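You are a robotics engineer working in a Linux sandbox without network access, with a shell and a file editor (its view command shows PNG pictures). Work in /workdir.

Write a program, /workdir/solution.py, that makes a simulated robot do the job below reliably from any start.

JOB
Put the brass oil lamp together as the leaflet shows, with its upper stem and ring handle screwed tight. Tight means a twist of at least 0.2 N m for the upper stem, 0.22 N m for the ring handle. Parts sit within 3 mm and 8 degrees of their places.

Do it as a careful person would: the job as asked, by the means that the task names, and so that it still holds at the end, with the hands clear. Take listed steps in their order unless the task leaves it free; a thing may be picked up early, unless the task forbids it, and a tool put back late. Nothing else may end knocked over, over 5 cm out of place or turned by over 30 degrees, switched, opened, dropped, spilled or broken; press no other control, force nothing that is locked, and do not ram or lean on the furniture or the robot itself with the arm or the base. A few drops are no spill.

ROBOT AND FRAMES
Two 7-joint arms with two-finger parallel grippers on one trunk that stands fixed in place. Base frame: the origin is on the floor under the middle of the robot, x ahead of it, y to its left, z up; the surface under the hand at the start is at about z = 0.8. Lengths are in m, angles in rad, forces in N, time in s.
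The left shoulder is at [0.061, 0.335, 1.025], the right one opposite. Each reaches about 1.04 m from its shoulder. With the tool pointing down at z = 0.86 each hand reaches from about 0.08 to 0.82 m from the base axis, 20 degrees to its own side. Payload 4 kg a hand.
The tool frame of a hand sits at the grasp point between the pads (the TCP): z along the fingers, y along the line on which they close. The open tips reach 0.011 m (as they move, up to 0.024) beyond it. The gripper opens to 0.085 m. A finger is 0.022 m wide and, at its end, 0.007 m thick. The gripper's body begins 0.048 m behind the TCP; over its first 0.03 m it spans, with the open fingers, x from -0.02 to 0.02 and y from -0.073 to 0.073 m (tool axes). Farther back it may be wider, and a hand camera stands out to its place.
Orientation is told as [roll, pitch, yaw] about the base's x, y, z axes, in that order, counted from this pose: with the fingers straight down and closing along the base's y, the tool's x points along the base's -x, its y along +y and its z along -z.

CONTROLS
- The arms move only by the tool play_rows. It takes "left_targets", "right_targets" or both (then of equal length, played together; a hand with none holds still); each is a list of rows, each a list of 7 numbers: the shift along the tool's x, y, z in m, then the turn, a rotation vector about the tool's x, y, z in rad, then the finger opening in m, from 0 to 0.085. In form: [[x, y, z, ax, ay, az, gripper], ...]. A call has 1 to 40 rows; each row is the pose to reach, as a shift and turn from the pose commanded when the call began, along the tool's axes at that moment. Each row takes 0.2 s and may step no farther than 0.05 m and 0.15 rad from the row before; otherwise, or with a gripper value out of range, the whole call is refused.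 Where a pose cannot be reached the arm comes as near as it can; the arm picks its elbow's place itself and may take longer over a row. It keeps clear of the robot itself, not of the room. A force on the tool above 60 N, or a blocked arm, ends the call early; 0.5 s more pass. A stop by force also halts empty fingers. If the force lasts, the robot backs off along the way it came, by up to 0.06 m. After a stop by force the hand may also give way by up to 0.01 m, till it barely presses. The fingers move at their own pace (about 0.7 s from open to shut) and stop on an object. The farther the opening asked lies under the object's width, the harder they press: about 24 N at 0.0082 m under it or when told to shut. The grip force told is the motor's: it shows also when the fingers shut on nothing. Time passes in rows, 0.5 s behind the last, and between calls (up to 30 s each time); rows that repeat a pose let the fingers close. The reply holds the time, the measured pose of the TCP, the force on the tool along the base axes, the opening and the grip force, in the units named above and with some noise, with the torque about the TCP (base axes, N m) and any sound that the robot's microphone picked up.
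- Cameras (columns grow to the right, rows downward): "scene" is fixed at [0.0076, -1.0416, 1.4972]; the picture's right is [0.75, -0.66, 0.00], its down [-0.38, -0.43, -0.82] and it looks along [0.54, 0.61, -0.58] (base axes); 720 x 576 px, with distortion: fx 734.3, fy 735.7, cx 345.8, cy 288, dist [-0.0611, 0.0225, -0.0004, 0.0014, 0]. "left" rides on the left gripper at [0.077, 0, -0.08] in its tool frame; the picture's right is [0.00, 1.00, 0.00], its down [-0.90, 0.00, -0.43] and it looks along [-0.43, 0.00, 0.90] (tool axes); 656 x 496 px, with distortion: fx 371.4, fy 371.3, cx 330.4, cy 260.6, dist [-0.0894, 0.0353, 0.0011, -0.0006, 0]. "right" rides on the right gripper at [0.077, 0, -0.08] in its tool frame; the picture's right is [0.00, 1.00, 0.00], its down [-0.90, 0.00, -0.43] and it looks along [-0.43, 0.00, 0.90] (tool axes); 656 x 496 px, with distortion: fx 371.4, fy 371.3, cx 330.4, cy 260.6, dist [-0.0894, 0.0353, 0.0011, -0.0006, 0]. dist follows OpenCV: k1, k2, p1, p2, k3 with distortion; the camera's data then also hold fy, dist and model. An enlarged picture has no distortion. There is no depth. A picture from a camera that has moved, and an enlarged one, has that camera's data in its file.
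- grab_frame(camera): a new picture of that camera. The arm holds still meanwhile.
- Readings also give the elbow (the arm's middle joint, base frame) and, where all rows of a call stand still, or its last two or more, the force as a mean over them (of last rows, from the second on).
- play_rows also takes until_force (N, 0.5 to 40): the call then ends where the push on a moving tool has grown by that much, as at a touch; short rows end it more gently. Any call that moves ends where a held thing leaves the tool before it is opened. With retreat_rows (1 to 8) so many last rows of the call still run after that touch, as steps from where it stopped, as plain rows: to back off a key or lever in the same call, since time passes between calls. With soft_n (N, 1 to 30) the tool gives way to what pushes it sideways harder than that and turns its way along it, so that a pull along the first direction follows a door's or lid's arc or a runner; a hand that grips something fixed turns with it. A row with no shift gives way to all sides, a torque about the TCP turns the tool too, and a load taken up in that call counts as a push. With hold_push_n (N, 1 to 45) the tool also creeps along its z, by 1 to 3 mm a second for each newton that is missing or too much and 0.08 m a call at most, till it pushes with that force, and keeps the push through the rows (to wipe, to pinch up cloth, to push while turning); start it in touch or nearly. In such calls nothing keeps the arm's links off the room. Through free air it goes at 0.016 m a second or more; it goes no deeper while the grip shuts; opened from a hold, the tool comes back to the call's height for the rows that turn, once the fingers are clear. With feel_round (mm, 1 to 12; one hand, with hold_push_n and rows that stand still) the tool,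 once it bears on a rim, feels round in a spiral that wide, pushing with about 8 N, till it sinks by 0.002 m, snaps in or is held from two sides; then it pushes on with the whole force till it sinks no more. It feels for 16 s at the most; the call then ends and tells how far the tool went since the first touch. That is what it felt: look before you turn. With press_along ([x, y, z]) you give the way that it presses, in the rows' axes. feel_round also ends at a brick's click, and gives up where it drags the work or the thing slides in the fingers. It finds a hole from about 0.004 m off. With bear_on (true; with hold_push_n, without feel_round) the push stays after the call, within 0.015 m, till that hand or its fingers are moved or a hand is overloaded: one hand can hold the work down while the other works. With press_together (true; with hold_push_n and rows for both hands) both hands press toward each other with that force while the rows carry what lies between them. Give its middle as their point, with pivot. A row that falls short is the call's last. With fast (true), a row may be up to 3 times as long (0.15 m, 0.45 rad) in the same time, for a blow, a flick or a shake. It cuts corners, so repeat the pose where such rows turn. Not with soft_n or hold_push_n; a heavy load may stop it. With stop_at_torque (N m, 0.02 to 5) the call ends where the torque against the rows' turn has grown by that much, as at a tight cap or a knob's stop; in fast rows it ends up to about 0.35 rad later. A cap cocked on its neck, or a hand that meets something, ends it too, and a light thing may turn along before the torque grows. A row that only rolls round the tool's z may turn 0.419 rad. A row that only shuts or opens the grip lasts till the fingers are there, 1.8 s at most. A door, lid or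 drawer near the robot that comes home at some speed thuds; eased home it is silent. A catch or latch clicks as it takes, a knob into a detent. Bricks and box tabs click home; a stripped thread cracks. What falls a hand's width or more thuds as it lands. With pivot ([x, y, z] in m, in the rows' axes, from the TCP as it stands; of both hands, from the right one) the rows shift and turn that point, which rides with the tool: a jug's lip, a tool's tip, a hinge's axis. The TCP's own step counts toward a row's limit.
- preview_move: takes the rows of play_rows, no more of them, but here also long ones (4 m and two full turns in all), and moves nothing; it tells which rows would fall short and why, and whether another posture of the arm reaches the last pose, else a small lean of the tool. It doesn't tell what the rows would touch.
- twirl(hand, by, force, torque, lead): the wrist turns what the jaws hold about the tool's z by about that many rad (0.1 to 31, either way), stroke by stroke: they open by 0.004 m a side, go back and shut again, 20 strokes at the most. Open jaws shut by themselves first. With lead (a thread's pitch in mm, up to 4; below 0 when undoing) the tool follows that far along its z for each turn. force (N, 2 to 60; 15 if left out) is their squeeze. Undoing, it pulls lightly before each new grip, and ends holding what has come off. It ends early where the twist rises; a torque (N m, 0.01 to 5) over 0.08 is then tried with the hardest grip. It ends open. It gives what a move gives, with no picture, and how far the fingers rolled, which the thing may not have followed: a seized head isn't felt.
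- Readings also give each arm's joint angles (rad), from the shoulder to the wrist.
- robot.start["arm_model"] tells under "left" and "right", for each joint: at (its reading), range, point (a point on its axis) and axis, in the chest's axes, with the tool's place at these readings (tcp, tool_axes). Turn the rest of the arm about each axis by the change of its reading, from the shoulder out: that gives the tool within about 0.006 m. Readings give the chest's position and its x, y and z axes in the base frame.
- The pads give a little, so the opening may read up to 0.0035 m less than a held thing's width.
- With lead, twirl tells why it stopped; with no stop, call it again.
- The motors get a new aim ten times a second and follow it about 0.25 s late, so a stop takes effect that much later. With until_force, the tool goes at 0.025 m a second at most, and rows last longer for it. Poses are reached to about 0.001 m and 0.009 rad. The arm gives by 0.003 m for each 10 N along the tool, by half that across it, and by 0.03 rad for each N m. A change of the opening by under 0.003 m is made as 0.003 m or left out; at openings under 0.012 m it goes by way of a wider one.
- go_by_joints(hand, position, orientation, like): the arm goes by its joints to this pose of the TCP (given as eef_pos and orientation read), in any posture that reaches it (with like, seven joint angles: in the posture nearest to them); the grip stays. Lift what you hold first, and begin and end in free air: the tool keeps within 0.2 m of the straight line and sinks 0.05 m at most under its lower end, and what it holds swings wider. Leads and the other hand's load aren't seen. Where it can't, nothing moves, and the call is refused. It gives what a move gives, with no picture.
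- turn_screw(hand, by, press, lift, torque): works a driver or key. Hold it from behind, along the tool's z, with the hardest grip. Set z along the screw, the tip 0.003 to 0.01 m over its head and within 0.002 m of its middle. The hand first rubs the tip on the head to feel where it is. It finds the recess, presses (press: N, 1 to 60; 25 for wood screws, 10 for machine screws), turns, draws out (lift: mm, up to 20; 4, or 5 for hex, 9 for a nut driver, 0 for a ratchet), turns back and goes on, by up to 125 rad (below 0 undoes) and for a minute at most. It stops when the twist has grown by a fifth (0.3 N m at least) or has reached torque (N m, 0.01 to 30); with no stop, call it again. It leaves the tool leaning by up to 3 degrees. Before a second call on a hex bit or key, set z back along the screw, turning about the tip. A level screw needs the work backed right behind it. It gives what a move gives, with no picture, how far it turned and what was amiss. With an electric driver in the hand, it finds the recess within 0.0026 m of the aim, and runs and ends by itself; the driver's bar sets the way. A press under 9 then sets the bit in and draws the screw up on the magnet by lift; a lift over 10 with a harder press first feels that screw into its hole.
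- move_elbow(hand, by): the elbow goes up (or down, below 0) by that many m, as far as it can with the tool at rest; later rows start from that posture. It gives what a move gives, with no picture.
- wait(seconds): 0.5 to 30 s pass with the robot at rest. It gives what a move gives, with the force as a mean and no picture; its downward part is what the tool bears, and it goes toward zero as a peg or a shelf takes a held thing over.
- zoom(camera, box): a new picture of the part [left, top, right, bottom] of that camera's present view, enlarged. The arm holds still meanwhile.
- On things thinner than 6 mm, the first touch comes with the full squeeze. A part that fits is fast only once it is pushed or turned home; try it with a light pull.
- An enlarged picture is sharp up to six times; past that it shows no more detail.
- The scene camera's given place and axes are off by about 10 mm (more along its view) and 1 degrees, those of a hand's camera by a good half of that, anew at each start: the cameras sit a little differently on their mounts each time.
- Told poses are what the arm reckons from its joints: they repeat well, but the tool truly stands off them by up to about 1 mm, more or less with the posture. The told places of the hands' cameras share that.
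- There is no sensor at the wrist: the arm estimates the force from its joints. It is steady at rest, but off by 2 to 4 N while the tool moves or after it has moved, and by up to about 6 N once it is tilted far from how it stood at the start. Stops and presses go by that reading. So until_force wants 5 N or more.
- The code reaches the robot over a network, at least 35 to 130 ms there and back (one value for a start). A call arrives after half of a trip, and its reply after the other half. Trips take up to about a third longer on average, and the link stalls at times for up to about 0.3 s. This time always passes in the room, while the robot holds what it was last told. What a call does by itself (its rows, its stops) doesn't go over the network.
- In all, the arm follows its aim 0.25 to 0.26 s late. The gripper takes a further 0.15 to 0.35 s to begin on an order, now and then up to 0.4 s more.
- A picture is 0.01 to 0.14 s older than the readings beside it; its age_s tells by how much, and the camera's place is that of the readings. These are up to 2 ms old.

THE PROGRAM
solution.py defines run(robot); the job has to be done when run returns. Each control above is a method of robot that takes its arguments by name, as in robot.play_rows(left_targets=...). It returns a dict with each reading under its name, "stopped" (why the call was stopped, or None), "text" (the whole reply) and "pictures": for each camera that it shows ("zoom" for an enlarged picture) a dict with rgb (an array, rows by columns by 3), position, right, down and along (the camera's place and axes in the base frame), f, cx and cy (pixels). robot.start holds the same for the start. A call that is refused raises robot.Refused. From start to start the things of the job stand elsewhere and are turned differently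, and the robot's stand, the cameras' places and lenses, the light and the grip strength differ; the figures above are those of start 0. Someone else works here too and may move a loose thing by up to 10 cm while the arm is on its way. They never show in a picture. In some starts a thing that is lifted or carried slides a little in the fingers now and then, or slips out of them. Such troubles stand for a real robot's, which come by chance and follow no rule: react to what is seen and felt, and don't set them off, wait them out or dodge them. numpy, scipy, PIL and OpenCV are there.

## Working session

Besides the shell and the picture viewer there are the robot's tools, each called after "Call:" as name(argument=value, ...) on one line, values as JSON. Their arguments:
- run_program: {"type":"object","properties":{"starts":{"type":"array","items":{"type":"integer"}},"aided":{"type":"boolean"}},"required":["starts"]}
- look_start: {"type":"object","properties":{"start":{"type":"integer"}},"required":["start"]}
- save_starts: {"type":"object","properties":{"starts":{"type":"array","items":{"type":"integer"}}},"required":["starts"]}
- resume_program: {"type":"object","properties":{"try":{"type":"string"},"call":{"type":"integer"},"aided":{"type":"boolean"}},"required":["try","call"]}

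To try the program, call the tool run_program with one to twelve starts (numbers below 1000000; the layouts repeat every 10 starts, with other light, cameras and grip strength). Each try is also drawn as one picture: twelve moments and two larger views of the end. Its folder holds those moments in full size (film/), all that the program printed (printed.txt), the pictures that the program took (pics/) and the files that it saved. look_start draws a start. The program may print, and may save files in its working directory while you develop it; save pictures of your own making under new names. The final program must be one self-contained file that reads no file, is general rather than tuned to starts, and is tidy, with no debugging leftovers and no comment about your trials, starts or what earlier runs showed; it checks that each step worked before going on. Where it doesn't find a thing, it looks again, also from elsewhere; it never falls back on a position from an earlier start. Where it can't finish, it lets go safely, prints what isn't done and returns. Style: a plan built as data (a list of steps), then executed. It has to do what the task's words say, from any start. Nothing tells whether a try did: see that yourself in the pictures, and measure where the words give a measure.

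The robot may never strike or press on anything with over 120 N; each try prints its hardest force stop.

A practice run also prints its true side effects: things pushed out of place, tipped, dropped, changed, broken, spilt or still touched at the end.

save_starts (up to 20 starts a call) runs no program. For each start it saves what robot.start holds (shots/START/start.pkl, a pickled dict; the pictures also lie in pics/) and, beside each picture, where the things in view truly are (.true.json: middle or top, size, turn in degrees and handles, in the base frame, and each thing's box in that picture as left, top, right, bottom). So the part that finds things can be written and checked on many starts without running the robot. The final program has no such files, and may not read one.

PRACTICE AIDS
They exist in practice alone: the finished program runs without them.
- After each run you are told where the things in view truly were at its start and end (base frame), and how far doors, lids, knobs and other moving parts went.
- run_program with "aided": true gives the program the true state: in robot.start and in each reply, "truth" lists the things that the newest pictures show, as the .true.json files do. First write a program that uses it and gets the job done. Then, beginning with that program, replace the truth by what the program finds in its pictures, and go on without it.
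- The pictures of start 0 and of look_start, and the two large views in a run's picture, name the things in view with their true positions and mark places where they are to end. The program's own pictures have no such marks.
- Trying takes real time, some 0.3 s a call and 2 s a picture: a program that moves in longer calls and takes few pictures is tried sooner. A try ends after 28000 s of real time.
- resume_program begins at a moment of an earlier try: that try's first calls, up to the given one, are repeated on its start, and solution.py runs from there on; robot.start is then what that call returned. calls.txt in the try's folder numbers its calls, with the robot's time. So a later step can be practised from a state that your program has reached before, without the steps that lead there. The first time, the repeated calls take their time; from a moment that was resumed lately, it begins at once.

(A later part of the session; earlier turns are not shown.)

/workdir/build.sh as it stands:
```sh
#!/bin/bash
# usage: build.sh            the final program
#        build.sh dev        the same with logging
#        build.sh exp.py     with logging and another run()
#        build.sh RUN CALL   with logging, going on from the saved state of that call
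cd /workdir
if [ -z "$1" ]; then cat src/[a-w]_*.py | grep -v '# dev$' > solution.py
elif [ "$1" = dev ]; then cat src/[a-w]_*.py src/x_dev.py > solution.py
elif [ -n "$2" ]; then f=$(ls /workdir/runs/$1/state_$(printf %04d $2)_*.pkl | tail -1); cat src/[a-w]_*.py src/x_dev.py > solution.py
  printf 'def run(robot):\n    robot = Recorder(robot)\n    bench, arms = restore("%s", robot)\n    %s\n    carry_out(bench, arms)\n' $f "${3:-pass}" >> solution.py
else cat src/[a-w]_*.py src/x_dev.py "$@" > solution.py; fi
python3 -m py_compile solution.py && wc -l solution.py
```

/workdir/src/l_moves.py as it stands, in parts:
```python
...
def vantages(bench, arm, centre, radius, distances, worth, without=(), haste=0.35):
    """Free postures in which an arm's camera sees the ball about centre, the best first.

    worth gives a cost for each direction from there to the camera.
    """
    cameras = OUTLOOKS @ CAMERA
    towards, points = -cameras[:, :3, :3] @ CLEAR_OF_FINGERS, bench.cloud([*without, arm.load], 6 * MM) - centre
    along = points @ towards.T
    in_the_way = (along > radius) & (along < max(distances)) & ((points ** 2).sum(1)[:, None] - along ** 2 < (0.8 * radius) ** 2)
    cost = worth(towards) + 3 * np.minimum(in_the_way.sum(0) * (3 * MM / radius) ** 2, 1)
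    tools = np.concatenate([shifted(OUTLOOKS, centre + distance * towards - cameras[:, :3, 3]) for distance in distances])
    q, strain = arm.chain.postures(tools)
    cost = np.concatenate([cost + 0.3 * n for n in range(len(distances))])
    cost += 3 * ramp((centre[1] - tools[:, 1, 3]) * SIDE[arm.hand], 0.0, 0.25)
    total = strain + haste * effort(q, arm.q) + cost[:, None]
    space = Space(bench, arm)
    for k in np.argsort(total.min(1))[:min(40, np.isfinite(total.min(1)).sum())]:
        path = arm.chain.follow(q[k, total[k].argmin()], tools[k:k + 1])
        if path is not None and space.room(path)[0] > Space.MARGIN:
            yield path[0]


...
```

```bash
cd /workdir && sed -i 's/cost += 3 \* ramp((centre\[1\] - tools\[:, 1, 3\]) \* SIDE\[arm.hand\], 0.0, 0.25)/cost += 12 * np.maximum((centre[1] - tools[:, 1, 3]) * SIDE[arm.hand], 0)/' src/l_moves.py && grep -n "cost += 12" src/l_moves.py && ./build.sh 024_start34 695 "check_seats(bench, arms, [bench.part(RING)]); si = slide_in; globals()['slide_in'] = lambda arm, stance, tool, d, s: si(arm, stance, tool @ pose(p=(0, 0.001, 0)), d, s)"; cat > lg.sh <<'EOF'
#!/bin/bash
# lg.sh RUN [pattern to drop]: the notes of a run
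grep -E '^#|TEXT|^R' /workdir/runs/$1/log.txt | grep -v "rated\|check wick\|brassiness${2:+\|$2}" | sed 's/ cpu[0-9]*//; s/  */ /g' | cut -c1-${W:-190}
EOF
chmod +x lg.sh
```

```text
45:    cost += 12 * np.maximum((centre[1] - tools[:, 1, 3]) * SIDE[arm.hand], 0)
2489 solution.py
```

Call:
resume_program(try="024_start34", call=695)

```text
start 34: the program ran to its end; ended at 1331 s after 55 calls; force stops 0; side effects: none; picture: runs/030_start34/film.png
truly, at the start (base frame, m): lamp foot middle [0.699, -0.064, 0.886], turned -92.0 degrees; baluster middle [0.544, 0.227, 0.833], turned -55.0 degrees; drip pan middle [0.725, 0.24, 0.822], turned -90.0 degrees; brass bead middle [0.554, 0.136, 0.823], turned -3.0 degrees; oil font middle [0.71, 0.11, 0.834], turned -45.0 degrees; wick holder middle [0.57, 0.27, 0.822], turned -90.0 degrees; wick holder middle [0.564, 0.31, 0.818], turned -158.0 degrees; wick holder middle [0.62, 0.27, 0.822], turned -90.0 degrees; wick holder middle [0.62, 0.22, 0.822], turned -90.0 degrees; font lid middle [0.585, -0.205, 0.824], turned -90.0 degrees; shade bar middle [0.659, -0.288, 0.822], turned -178.0 degrees; fluted collar middle [0.578, -0.378, 0.82], turned -52.0 degrees; lamp shade middle [0.75, -0.22, 0.85], turned 0.0 degrees; lamp shade middle [0.75, -0.295, 0.85], turned 0.0 degrees; upper stem middle [0.785, -0.186, 0.826], turned -169.0 degrees; ring handle middle [0.639, -0.388, 0.822], turned -136.0 degrees
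truly, at the end (base frame, m): lamp foot middle [0.627, -0.09, 0.886], turned -90.0 degrees; baluster middle [0.628, -0.089, 0.847], turned 159.0 degrees; drip pan middle [0.628, -0.089, 0.874], turned 173.0 degrees; brass bead middle [0.627, -0.09, 0.891], turned 6.0 degrees; oil font middle [0.627, -0.09, 0.92], turned -9.0 degrees; wick holder middle [0.685, -0.1, 0.946], turned -84.0 degrees; wick holder middle [0.571, -0.081, 0.946], turned -42.0 degrees; wick holder middle [0.637, -0.033, 0.946], turned -132.0 degrees; wick holder middle [0.617, -0.147, 0.946], turned -121.0 degrees; font lid middle [0.628, -0.09, 0.95], turned -84.0 degrees; shade bar middle [0.627, -0.089, 1.008], turned 158.0 degrees; fluted collar middle [0.628, -0.089, 1.02], turned -45.0 degrees; lamp shade middle [0.574, -0.068, 1.039], turned -23.0 degrees; lamp shade middle [0.683, -0.111, 1.039], turned -22.0 degrees; upper stem middle [0.627, -0.09, 0.998], turned 157.0 degrees; ring handle middle [0.627, -0.09, 1.053], turned 155.0 degrees
solution.py:1881: RuntimeWarning: invalid value encountered in divide
  note("check", thing.kind.name, guess.borne / guess.shown, (guess.shown / MM).round(), off / MM, rotvec(guess.T[:3, :3] @ thing.T[:3, :3].T) / DEG)  # dev
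```

```bash
cd /workdir && ./lg.sh 030_start34; grep -A3 -B2 feel_round runs/030_start34/log.txt | cut -c1-260
```

```text
# 697 shoved shade bar [ 0.32 -0.19 -0.47] -15.72
# 697 check oil font [0.6 0.62] [418. 416.] [ 0.04 -0.1 0.05] [-0. 0. -0.45]
# 697 check upper stem [0.79 0.71] [189. 198.] [-0.03 0.35 0.04] [ 0. -0. -0.]
# 697 check shade bar [0.73 0.64] [422. 421.] [ 0.1 -0.34 0.82] [0. 0. 0.04]
# 697 check ring handle [0.84 0.79] [209. 196.] [ 0.04 0.18 -2.25] [-0.24 -0.06 2.01]
# 697 plan lamp shade right 0.62 w2 | tilt 30 az 90 camz 0.50 open 20 c 0.31 | tilt 30 az 68 camz 0.50 open 20 c 0.24
# 701 pick lamp shade right [0.62] [148.] [ 2.57 -0.54 0. ] -0.06
# 704 gripped 2.00 2.00 16.8
# 712 sight lamp shade [0.82 0.8 ] [-0.53 0.8 -1.28] [-0.37 -0.32 -0.04] lamp [0.68 0.83] [214. 293.] [-0.02 0.71 -0.28] 0.26
# 714 over [-0.33 -0.13 0.39]
# 715 entry True [-0.23 -0.93 -0.71]
 TEXT the right tool went since the first touch: [0.0009, 0.0001, -0.0013]
# 717 felt -13.60
# 722 check oil font [0.63 0.6 ] [415. 190.] [ 0.29 0.12 -0.38] [ 0. -0. 0.]
# 722 check upper stem [0.78 0.66] [188. 92.] [-0.06 0.29 -0.12] [ 0. -0. -0.]
# 722 check shade bar [0.73 0.63] [399. 321.] [-0.18 -0.18 0.25] [0. 0. 0.11]
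# 722 check lamp shade [0.77 0.55] [186. 168.] [ 0.39 -1.18 0.13] [ 0.15 0.07 -1.08]
# 722 CHECKPOINT s16
# 722 plan lamp shade right 0.77 w2 | tilt 30 az 90 camz 0.50 open 20 c 0.49 | tilt 30 az 68 camz 0.50 open 20 c 0.22
# 726 pick lamp shade right [0.65] [148.] [ 2.63 -0.25 0. ] 0.29
# 729 gripped 2.00 2.00 16.8
# 736 sight lamp shade [0.32 0.83] [-0.49 0.08 -1.63] [-0.43 0.19 0.23] lamp [0.75 0.87] [318. 225.] [ 0.85 -0.25 -1.63] 0.12
# 738 over [-0.34 0.26 -0.07]
# 739 entry False [-0.24 0.06 -7.97]
# 740 slide False [-0.34 0.36 1.93]
# 745 check oil font [0.64 0.54] [413. 227.] [ 0.2 0.08 -0.59] [ 0. -0. 0.3]
# 745 check upper stem [0.77 0.62] [188. 87.] [ 0.2 0.15 -0.58] [ 0. -0. -0.]
# 745 check shade bar [0.73 0.54] [372. 243.] [-0.72 -0.18 1.45] [ 0. 0. -0.13]
# 745 check lamp shade [0.79 0.7 ] [178. 183.] [ 0.16 -0.37 0.31] [ 0.08 0.08 -0.76]
# 745 check lamp shade [0.81 0.76] [195. 149.] [ 1.38 -0.45 0.49] [ 1.54 2.7 -0.03]
# 745 CHECKPOINT s17
# 750 check oil font [0.63 0.59] [415. 427.] [-0.12 -0.08 -0.01] [ 0. 0. -0.43]
# 750 check upper stem [0.78 0.68] [188. 195.] [-0.3 0.25 0.05] [ 0. 0. -0.]
# 750 check shade bar [0.72 0.65] [368. 415.] [0.04 0. 0.21] [ 0. 0. -0.14]
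# 750 check ring handle [0.85 0.75] [207. 223.] [ 0.22 -0.27 -2.41] [0.02 0.47 2.76]
# 750 check lamp shade [0.79 0.81] [181. 160.] [ 0.13 -0.43 0.25] [ 0.03 0.04 -1.06]
# 750 check lamp shade [0.8 0.88] [194. 162.] [ 1.3 -0.24 0.38] [1.16 2.46 0.27]
# 750 CHECKPOINT s18
# 715 cpu6 entry True [-0.23 -0.93 -0.71]
716 zoom l {'box': [225, 162, 334, 244]}
717 t1289 play_rows r n2 [0. 0. 0. 0. 0. 0. 0.] {'hold_push_n': 5, 'feel_round': 3, 'press_along': [-0.506, 0.008, 0.862]} -> [ 571.4  -74.2 1069.2] F [-2.8  0.5  3.8] M [0.24 0.13 0.08] gap 2.0/17 
    TEXT the right tool went since the first touch: [0.0009, 0.0001, -0.0013]
# 717 cpu6 felt -13.60
718 zoom l {'box': [219, 181, 341, 273]}
```

```bash
cd /workdir && cat build.sh && wc -l src/*
```

```text
#!/bin/bash
# usage: build.sh            the final program
#        build.sh dev        the same with logging
#        build.sh exp.py     with logging and another run()
#        build.sh RUN CALL   with logging, going on from the saved state of that call
cd /workdir
if [ -z "$1" ]; then cat src/[a-w]_*.py | grep -v '# dev$' > solution.py
elif [ "$1" = dev ]; then cat src/[a-w]_*.py src/x_dev.py > solution.py
elif [ -n "$2" ]; then f=$(ls /workdir/runs/$1/state_$(printf %04d $2)_*.pkl | tail -1); cat src/[a-w]_*.py src/x_dev.py > solution.py
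  printf 'def run(robot):\n    robot = Recorder(robot)\n    bench, arms = restore("%s", robot)\n    %s\n    carry_out(bench, arms)\n' $f "${3:-pass}" >> solution.py
else cat src/[a-w]_*.py src/x_dev.py "$@" > solution.py; fi
python3 -m py_compile solution.py && wc -l solution.py
    93 src/a_math.py
    78 src/b_shapes.py
   171 src/c_parts.py
    62 src/d_view.py
   148 src/e_fit.py
    89 src/f_chain.py
   145 src/g_arm.py
   191 src/h_bench.py
   209 src/i_survey.py
   232 src/j_find.py
   168 src/k_grasp.py
    71 src/l_moves.py
   135 src/m_look.py
   287 src/n_handle.py
    58 src/o_place.py
   194 src/p_steps.py
    63 src/q_run.py
    90 src/x_dev.py
  2484 total
```

```bash
cd /workdir && cat src/a_*.py src/b_*.py src/c_*.py src/d_*.py
```

```text
"""Puts the brass oil lamp together as its leaflet shows."""
import contextlib
import functools
import itertools
from dataclasses import dataclass, field, replace

import cv2
import numpy as np
from scipy import ndimage, stats
from scipy.sparse import csgraph
from scipy.spatial import ConvexHull, cKDTree
from scipy.spatial.transform import Rotation, Slerp

cv2.setNumThreads(1)

MM = 0.001
DEG = np.pi / 180
EX, EY, UP = np.eye(3)
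HANDS = ("left", "right")
SIDE = {"left": 1, "right": -1}


# ---------------------------------------------------------------- poses

def unit(v):
    v = np.asarray(v, float)
    return v / np.maximum(np.linalg.norm(v, axis=-1, keepdims=True), 1e-12)


def ramp(x, zero, one):
    return np.clip((x - zero) / (one - zero), 0, 1)


def rot(vector):
    return Rotation.from_rotvec(vector).as_matrix()


def rotvec(R):
    return Rotation.from_matrix(R).as_rotvec()


def pose(R=np.eye(3), p=(0.0, 0.0, 0.0)):
    """A 4 x 4 pose, or a stack of them."""
    R, p = np.asarray(R), np.asarray(p)
    T = np.zeros(np.broadcast_shapes(R.shape[:-2], p.shape[:-1]) + (4, 4))
    T[..., :3, :3], T[..., :3, 3], T[..., 3, 3] = R, p, 1
    return T


def inv(T):
    R = np.swapaxes(T[..., :3, :3], -1, -2)
    return pose(R, -(R @ T[..., :3, 3:])[..., 0])


def apply(T, points):
    return np.asarray(points) @ T[:3, :3].T + T[:3, 3]


def shifted(T, by):
    return pose(T[..., :3, :3], T[..., :3, 3] + by)


def spin(angle):
    """A turn about z."""
    return pose(rot(np.multiply.outer(angle, UP)))


def swing(a, b):
    """The shortest rotation that takes direction a to direction b."""
    axis = np.cross(a, b)
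    if np.linalg.norm(axis) < 1e-9:
        axis = np.cross(a, (0.6, 0.8, 0.0))
    return rot(unit(axis) * angle_between(a, b))


def angle_between(a, b):
    return np.arccos(np.clip((unit(a) * unit(b)).sum(-1), -1, 1))


def wrap(angle, period=2 * np.pi):
    return (angle + period / 2) % period - period / 2


def heading(T):
    """How far a roughly upright pose is turned about the vertical."""
    return np.arctan2(T[1, 0] - T[0, 1], T[0, 0] + T[1, 1])


def thin_out(points, cell):
    """One point for each cell of a grid."""
    key = np.floor(points / cell).astype(np.int64) @ np.array([1 << 40, 1 << 20, 1])
    return points[np.unique(key, return_index=True)[1]]


# ---------------------------------------------------------------- shapes

def lathe(profile, sides=32, T=np.eye(4), flutes=(0, 0.0)):
    """Rings of vertices for a closed (radius, height) profile given in mm, counterclockwise."""
    r, z = np.array(profile, float).T[:, :, None] * MM
    a = np.arange(sides) * 2 * np.pi / sides
    r = r * (1 - flutes[1] * np.abs(np.sin(flutes[0] * a / 2)))
    return apply(T, np.stack([r * np.cos(a), r * np.sin(a), z + 0 * a], -1))


def prism(outline, low, high, T=np.eye(4), pocket=None):
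    """Rings of vertices for a counterclockwise outline in mm, drawn up from low to high; pocket is (outline, floor)."""
    middle = np.tile(np.mean(outline, 0), (len(outline), 1))
    top = [(pocket[0], high), pocket, (middle, pocket[1])] if pocket else [(middle, high)]
    rings = [np.c_[ring, np.full(len(ring), z)] for ring, z in ((middle, low), (outline, low), (outline, high), *top)]
    return apply(T, np.array(rings) * MM)


def oblong(half_x, half_y, x=0.0, y=0.0):
    return [(x + a * half_x, y + b * half_y) for a, b in ((1, -1), (1, 1), (-1, 1), (-1, -1))]


def tube(a, b, radius):
    """A round bar between two points given in mm."""
    length = np.linalg.norm(np.subtract(b, a))
    T = pose(swing(UP, np.subtract(b, a)), np.array(a) * MM)
    return lathe([(0, 0), (radius, 0), (radius, length), (0, length)], 12, T)


class Shape:
    """A solid made of lofts: its faces, points along its edges and points over its surface."""

    def __init__(self, *lofts):
        faces, normals, edges = [], [], []
        for V in lofts:
            ahead, above = np.roll(V, -1, 1), np.roll(V, -1, 0)
            quads = np.stack([V, ahead, np.roll(ahead, -1, 0), above], 2)
            N = np.cross(quads[:, :, 2] - V, above - ahead)
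            real = np.linalg.norm(N, axis=-1) > 1e-10
            N = unit(N)
            faces.append(quads[real])
            normals.append(N[real])
            for end, axis in ((ahead, 0), (above, 1)):
                keep = real & np.roll(real, 1, axis) & (np.linalg.norm(end - V, axis=-1) > 1e-6)
                edges.append(np.stack([V, end, N, np.roll(N, 1, axis)], 2)[keep])
        self.faces, self.normals = np.concatenate(faces), np.concatenate(normals)
        self.vertices = thin_out(self.faces.reshape(-1, 3), 0.2 * MM)
        self.low, self.high = self.vertices.min(0), self.vertices.max(0)
        self.middle = (self.low + self.high) / 2
        self.radius = np.linalg.norm(self.vertices - self.middle, axis=1).max()
        self._sample_edges(np.concatenate(edges))
        self._clouds = {}

    def _sample_edges(self, edges):
        a, b = edges[:, 0], edges[:, 1]
        length = np.linalg.norm(b - a, axis=1)
        count = np.ceil(length / np.clip(self.radius / 20, 1 * MM, 2.5 * MM)).astype(int)
        k = np.repeat(np.arange(len(a)), count)
        along = (np.arange(len(k)) - np.repeat(np.cumsum(count) - count, count) + 0.5) / count[k]
        self.edge_at = a[k] + (b - a)[k] * along[:, None]
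        self.edge_along, self.edge_length = unit(b - a)[k], (length / count)[k]
        self.edge_normals = edges[k, 2:]
        self.edge_sharp = angle_between(edges[k, 2], edges[k, 3]) > 50 * DEG

    def cloud(self, cell):
        """Points over the surface, about one cell apart."""
        if cell not in self._clouds:
            sides = np.linalg.norm(self.faces - np.roll(self.faces, -1, 1), axis=2)
            counts = np.ceil(np.maximum(sides[:, :2], sides[:, 2:]) / cell * 1.3).astype(int) + 1
            points = []
            for n, m in np.unique(counts, axis=0):
                u, v = (g.ravel() for g in np.meshgrid(np.linspace(0, 1, n), np.linspace(0, 1, m)))
                mix = np.stack([(1 - u) * (1 - v), u * (1 - v), u * v, (1 - u) * v], 1)
                points.append((mix @ self.faces[(counts == (n, m)).all(1)]).reshape(-1, 3))
            self._clouds[cell] = thin_out(np.concatenate(points), cell)
        return self._clouds[cell]



# ---------------------------------------------------------------- the lamp's parts, in mm, each standing upright

@dataclass(eq=False)
class Kind:
    """A sort of part.

    grips: (width, heading of the closing line in degrees, lowest and highest place that the pads touch).
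    turns: how many turns about its axis look alike, 0 for a round part.
    brass: the heights between which it always shows brass.
    """
    name: str
    shape: Shape
    grips: list
    turns: int = 0
    flips: bool = False
    count: int = 1
    brass: tuple = (0, 200)

    @property
    def height(self):
        return self.shape.high[2]


def font_lofts():
    lofts = [lathe([(4.3, 0), (14.7, 0), (24.4, 6), (27.5, 15.6), (26.5, 24), (25.1, 40), (21.8, 40), (21.8, 6),
                    (7, 6), (7, 34), (4.3, 34)])]
    for quarter in spin(np.arange(4) * np.pi / 2):
        lofts += [apply(quarter, loft) for loft in (
            tube((24, 0, 14.9), (42.5, 0, 13.2), 4.7), tube((42.5, 0, 13.2), (55.5, 0, 21), 4.7),
            lathe([(0, 21), (5.7, 21), (9, 25.2), (9, 40), (5.2, 40), (5.2, 29), (0, 29)], 20,
                  pose(p=CUP_RADIUS * EX)))]
    return lofts


def bar_lofts():
    lofts = [lathe([(4.3, 0), (10, 0), (10, 14.2), (4.3, 14.2)])]
    for x in (SLOT_RADIUS / MM, -SLOT_RADIUS / MM):
        lofts += [prism(oblong(21.9, 2.8, np.sign(x) * 30.9), 3, 9.2),
                  prism(oblong(5.3, 12.2, x), 0.6, 16, pocket=(oblong(2.35, 8.4, x), 3))]
    return lofts


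def ring_lofts():
    around = np.arange(16) * np.pi / 8
    return [lathe([(4.4, 0), (10.9, 0), (10.9, 11.8), (5.9, 18), (0, 18), (0, 10), (4.4, 10)], 24),
            lathe(np.c_[16 + 3.25 * np.cos(around), 3.25 * np.sin(around)], 32, pose(rot(EX * np.pi / 2), UP * 34.9 * MM))]


def shade_lofts():
    half = [(7.6, 12.1), (23.8, 28.3), (26.7, 49.9), (19.9, 65.5)]
    on_edge = pose(np.array([[0.0, 0, 1], [1, 0, 0], [0, 1, 0]]))
    return [prism(half + [(0, 72.5)] + [(-y, z) for y, z in half[::-1]], -0.95, 0.95, on_edge),
            prism(oblong(7.5, 6.05, 0, 6.05), -1.95, 1.95, on_edge)]


CUP_RADIUS, SLOT_RADIUS = 58 * MM, 58 * MM

FOOT = Kind("lamp foot", Shape(lathe(
    [(0, 0), (64.6, 0), (64.8, 3.8), (64.1, 6.2), (52, 13.1), (23, 20), (15.7, 23.7), (16.1, 26.1), (16.3, 27.7),
     (3.6, 27.7), (3.6, 171), (3, 172), (0, 172)], 48)), [(7.8, 0, 125, 145)])
BALUSTER = Kind("baluster", Shape(lathe(
    [(4.4, 0), (13.8, 0), (14, 3.9), (8.9, 7), (14.4, 14), (14.8, 17.6), (8.9, 31), (12.8, 33.8), (13, 38),
     (4.4, 38)])), [(32.5, 0, 13, 19)])
PAN = Kind("drip pan", Shape(lathe(
    [(4.4, 0), (30, 0), (53.7, 7.6), (54.1, 8.3), (52.8, 8.1), (30, 2), (12.1, 2), (12.1, 15.8), (4.4, 15.8)], 48)),
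    [(24.2, 0, 7, 16)])
BEAD = Kind("brass bead", Shape(lathe([(4.4, 0), (9, 0), (13.2, 5), (13.2, 13), (9, 18), (4.4, 18)])),
            [(27, 0, 6, 12)], flips=True)
FONT = Kind("oil font", Shape(*font_lofts()), [(55.4, 45, 15, 24)], turns=4)
WICK = Kind("wick holder", Shape(lathe(
    [(0, 0), (2.7, 0), (4.55, 2), (4.55, 12), (7.75, 12), (7.75, 25.6), (3.3, 28.3), (3.3, 34), (2, 36.5), (0, 36.5)], 24)),
    [(15.8, 0, 13, 25)], count=4, brass=(0, 28))
LID = Kind("font lid", Shape(lathe([(4.4, 0), (25.8, 0), (26, 2.8), (20.2, 7.7), (10, 10), (10, 20), (4.4, 20)])),
           [(20, 0, 12, 20)])
STEM = Kind("upper stem", Shape(lathe(
    [(4, 0), (12.9, 0), (12.9, 16.1), (6.8, 20), (10.5, 27.7), (6.8, 34.2), (11.9, 37), (11.9, 40), (3.75, 40),
     (3.75, 75), (3, 76), (0, 76), (0, 12), (4, 12)], 24)), [(26.2, 0, 7, 16), (7.6, 0, 48, 62)])
BAR = Kind("shade bar", Shape(*bar_lofts()), [(20, 90, 3, 13)], turns=2)
COLLAR = Kind("fluted collar", Shape(
    lathe([(4.8, 1.6), (9.4, 1.6), (14.4, 4.8), (14.4, 11.2), (13.7, 12), (4.8, 12)], 32, flutes=(8, 0.128)),
    lathe([(4.4, 1), (5.4, 0), (8.9, 0), (8.9, 1.6), (4.4, 1.6)])), [(27, 22.5, 5.5, 11.5), (29, 0, 5.5, 11.5)], turns=8)
RING = Kind("ring handle", Shape(*ring_lofts()), [(22, 90, 3, 11), (22, 0, 2, 10), (6.4, 90, 46, 53)], turns=2)
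SHADE = Kind("lamp shade", Shape(*shade_lofts()), [(2, 0, 50, 62)], turns=2, count=2, brass=(13, 74))
KINDS = (FOOT, FONT, PAN, BAR, SHADE, LID, STEM, RING, BALUSTER, BEAD, COLLAR, WICK)


@dataclass(eq=False)
class Thing:
    """One part: its pose, the part that bears it once it is mounted, and whether it has gone astray."""
    kind: Kind
    T: np.ndarray
    host: "Thing" = None
    lost: bool = False

    @property
    def body(self):
        return self.kind.shape, self.T

    @property
    def middle(self):
        return apply(self.T, self.kind.shape.middle)

    @property
    def corners(self):
        return apply(self.T, self.kind.shape.vertices)


# ---------------------------------------------------------------- the gripper, in its tool frame

CAMERA = pose(rot(rotvec(np.array([[0, -0.9026, -0.4305], [1, 0, 0], [0, -0.4305, 0.9026]]))), (0.077, 0.0, -0.081))
WIDE_OPEN = 0.085


def fingertip(gap):
    """How far beyond the TCP the fingers reach."""
    return np.sqrt(0.05706 ** 2 - (0.0375 - (WIDE_OPEN - gap) / 2) ** 2) - 0.032


def gripper_boxes(gap):
    """Lower and upper corners of boxes that hold the half of the hand at positive y."""
    tip, y = fingertip(gap) / MM, gap / 2 / MM
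    boxes = [((-11, y, tip - 38), (11, y + 7.5, tip)),
             ((-8, y, tip - 38), (8, y + 13.5, tip - 12)),
             ((-14, y + 1, tip - 58), (14, y + 32, tip - 36)),
             ((-20, min(y + 1, 7 + y / 3), -48), (20, y + 22, tip - 42)),
             ((-21, -75, -82), (21, 75, -47)),
             ((-54, -30, -122), (0, 30, -78)),
             ((0, -25, -120), (97, 25, -77)),
             ((0, -50, -165), (93, 50, -130)),
             ((-46, -46, -330), (46, 46, -82))]
    return np.moveaxis(np.array(boxes, np.float32), 1, 0) * MM


@functools.cache
def finger_shape(gap_mm, boxes=3):
    """The fingers, or with more of the boxes the whole hand."""
    low, high = gripper_boxes(gap_mm * MM)[:, :boxes] / MM
    return Shape(*[prism(oblong((b[0] - a[0]) / 2 + 1.5, (b[1] - a[1]) / 2 + 0.7, 0, side * (a[1] + b[1]) / 2), a[2], b[2] + 1.5)
                   for a, b in zip(low, high) for side in (1, -1)])


def fingers_in(view):
    """The fingers that stand in a hand camera's own picture."""
    return [(finger_shape(round(view.gap / MM)), view.tool)]


def hand_room(tools, gap, points, most=30 * MM):
    """For each tool pose, how far the hand stays from the nearest of these points; below zero if it is inside."""
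    low, high = gripper_boxes(gap)
    room = np.full(len(tools), most)
    points = points.astype(np.float32)
    for first in range(0, len(tools), 40):
        T = tools[first:first + 40].astype(np.float32)
        local = (points - T[:, None, :3, 3]) @ T[:, :3, :3]
        local[..., 1] = np.abs(local[..., 1])
        k, n = np.nonzero(((local > low.min(0) - most) & (local < high.max(0) + most)).all(-1))
        out = np.maximum(low - local[k, n, None], local[k, n, None] - high)
        distance = np.sqrt((np.maximum(out, 0) ** 2).sum(-1)) + np.minimum(out.max(-1), 0)
        np.minimum.at(room, first + k, distance.min(-1, initial=most))
    return room


@functools.lru_cache(64)
def hand_corners(gap):
    """Corners and edge middles of the hand's boxes."""
    low, high = gripper_boxes(gap)
    mix = np.array(list(itertools.product((0, 1), (0, 1), (0, 0.5, 1))))
    half = (low[:, None] + (high - low)[:, None] * mix).reshape(-1, 3)
    return np.concatenate([half, half * (1, -1, 1)])

# ---------------------------------------------------------------- pictures

class View:
    """One picture without distortion, with the place of its camera."""

    def __init__(self, picture, hand, gap, told_tool):
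        self.hand, self.gap, self.told_tool = hand, gap, told_tool
        self.K = np.array([[picture["f"], 0, picture["cx"]],
                           [0, picture.get("fy", picture["f"]), picture["cy"]], [0, 0, 1]])
        self.rgb = np.ascontiguousarray(picture["rgb"])
        if "dist" in picture:
            self.rgb = cv2.undistort(self.rgb, self.K, np.array(picture["dist"]))
        axes = np.stack([picture["right"], picture["down"], picture["along"]], 1)
        self.T = self.told = pose(rot(rotvec(axes)), picture["position"])
        self.tool, self.gain = told_tool, np.ones(3, np.float32)
        self.size = np.array(self.rgb.shape[1::-1])

    @property
    def eye(self):
        return self.T[:3, 3]

    def project(self, points):
        x = (points - self.eye) @ (self.T[:3, :3] @ self.K.T)
        return x[..., :2] / np.maximum(x[..., 2:], 1e-3), x[..., 2]

    def rays(self, uv):
        """Directions in the camera's axes, of depth one."""
        return np.concatenate([uv, np.ones(uv.shape[:-1] + (1,))], -1) @ np.linalg.inv(self.K).T

    def inside(self, uv, border=2):
        return ((uv >= border) & (uv < self.size - border)).all(-1)

    def onto_plane(self, image, origin, cell, shape):
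        """An image of this view as it falls on a level grid; rows run along x, columns along y."""
        grid = np.array([[0, cell, origin[0]], [cell, 0, origin[1]], [0, 0, origin[2]], [0, 0, 1]])
        return cv2.warpPerspective(image, self.K @ inv(self.T)[:3] @ grid, shape[::-1],
                                   flags=cv2.INTER_LINEAR | cv2.WARP_INVERSE_MAP)

    def layers(self):
        """Lightness, two hues and how much like brass each pixel looks."""
        smooth = cv2.GaussianBlur(self.rgb.astype(np.float32), (0, 0), 0.8)
        r, g, b = np.moveaxis(np.log(smooth * self.gain + 12), 2, 0)
        warm, yellow = r - g, g - b
        glint, dark = ramp(smooth[..., 0], 233, 250), ramp(g, 4.6, 3.9)
        printed = ramp(g, 4.6, 4.85) * ramp(warm - 0.1 * yellow, 0.13, 0.07) * (1 - glint)
        brass = ramp(yellow + 0.14 * dark, 0.3, 0.46) * ramp(warm + 0.06 * dark, -0.06, 0.0)
        brass *= ramp(warm - 0.5 * yellow, 0.26, 0.14) * (1 - printed)
        return np.dstack([g, warm, yellow, brass]).astype(np.float32)

    def brass(self):
        """Two bytes a pixel: how much like brass or a glint on brass it looks, and whether it shows the scene."""
        light, brass = self.layers[..., 0], self.layers[..., 3]
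        wide = np.ones((int(self.K[0, 0] / 34) | 1,) * 2)
        glints = np.maximum(cv2.morphologyEx(brass, cv2.MORPH_CLOSE, wide) * ramp(light, 4.9, 5.1), 0.6 * (self.rgb[..., 1] > 247))
        self.forget()
        return (np.dstack([np.maximum(brass, glints), np.ones_like(brass)]) * unhidden(self)[..., None] * 255).astype(np.uint8)

    def forget(self):
        self.__dict__.pop("layers", None)
```

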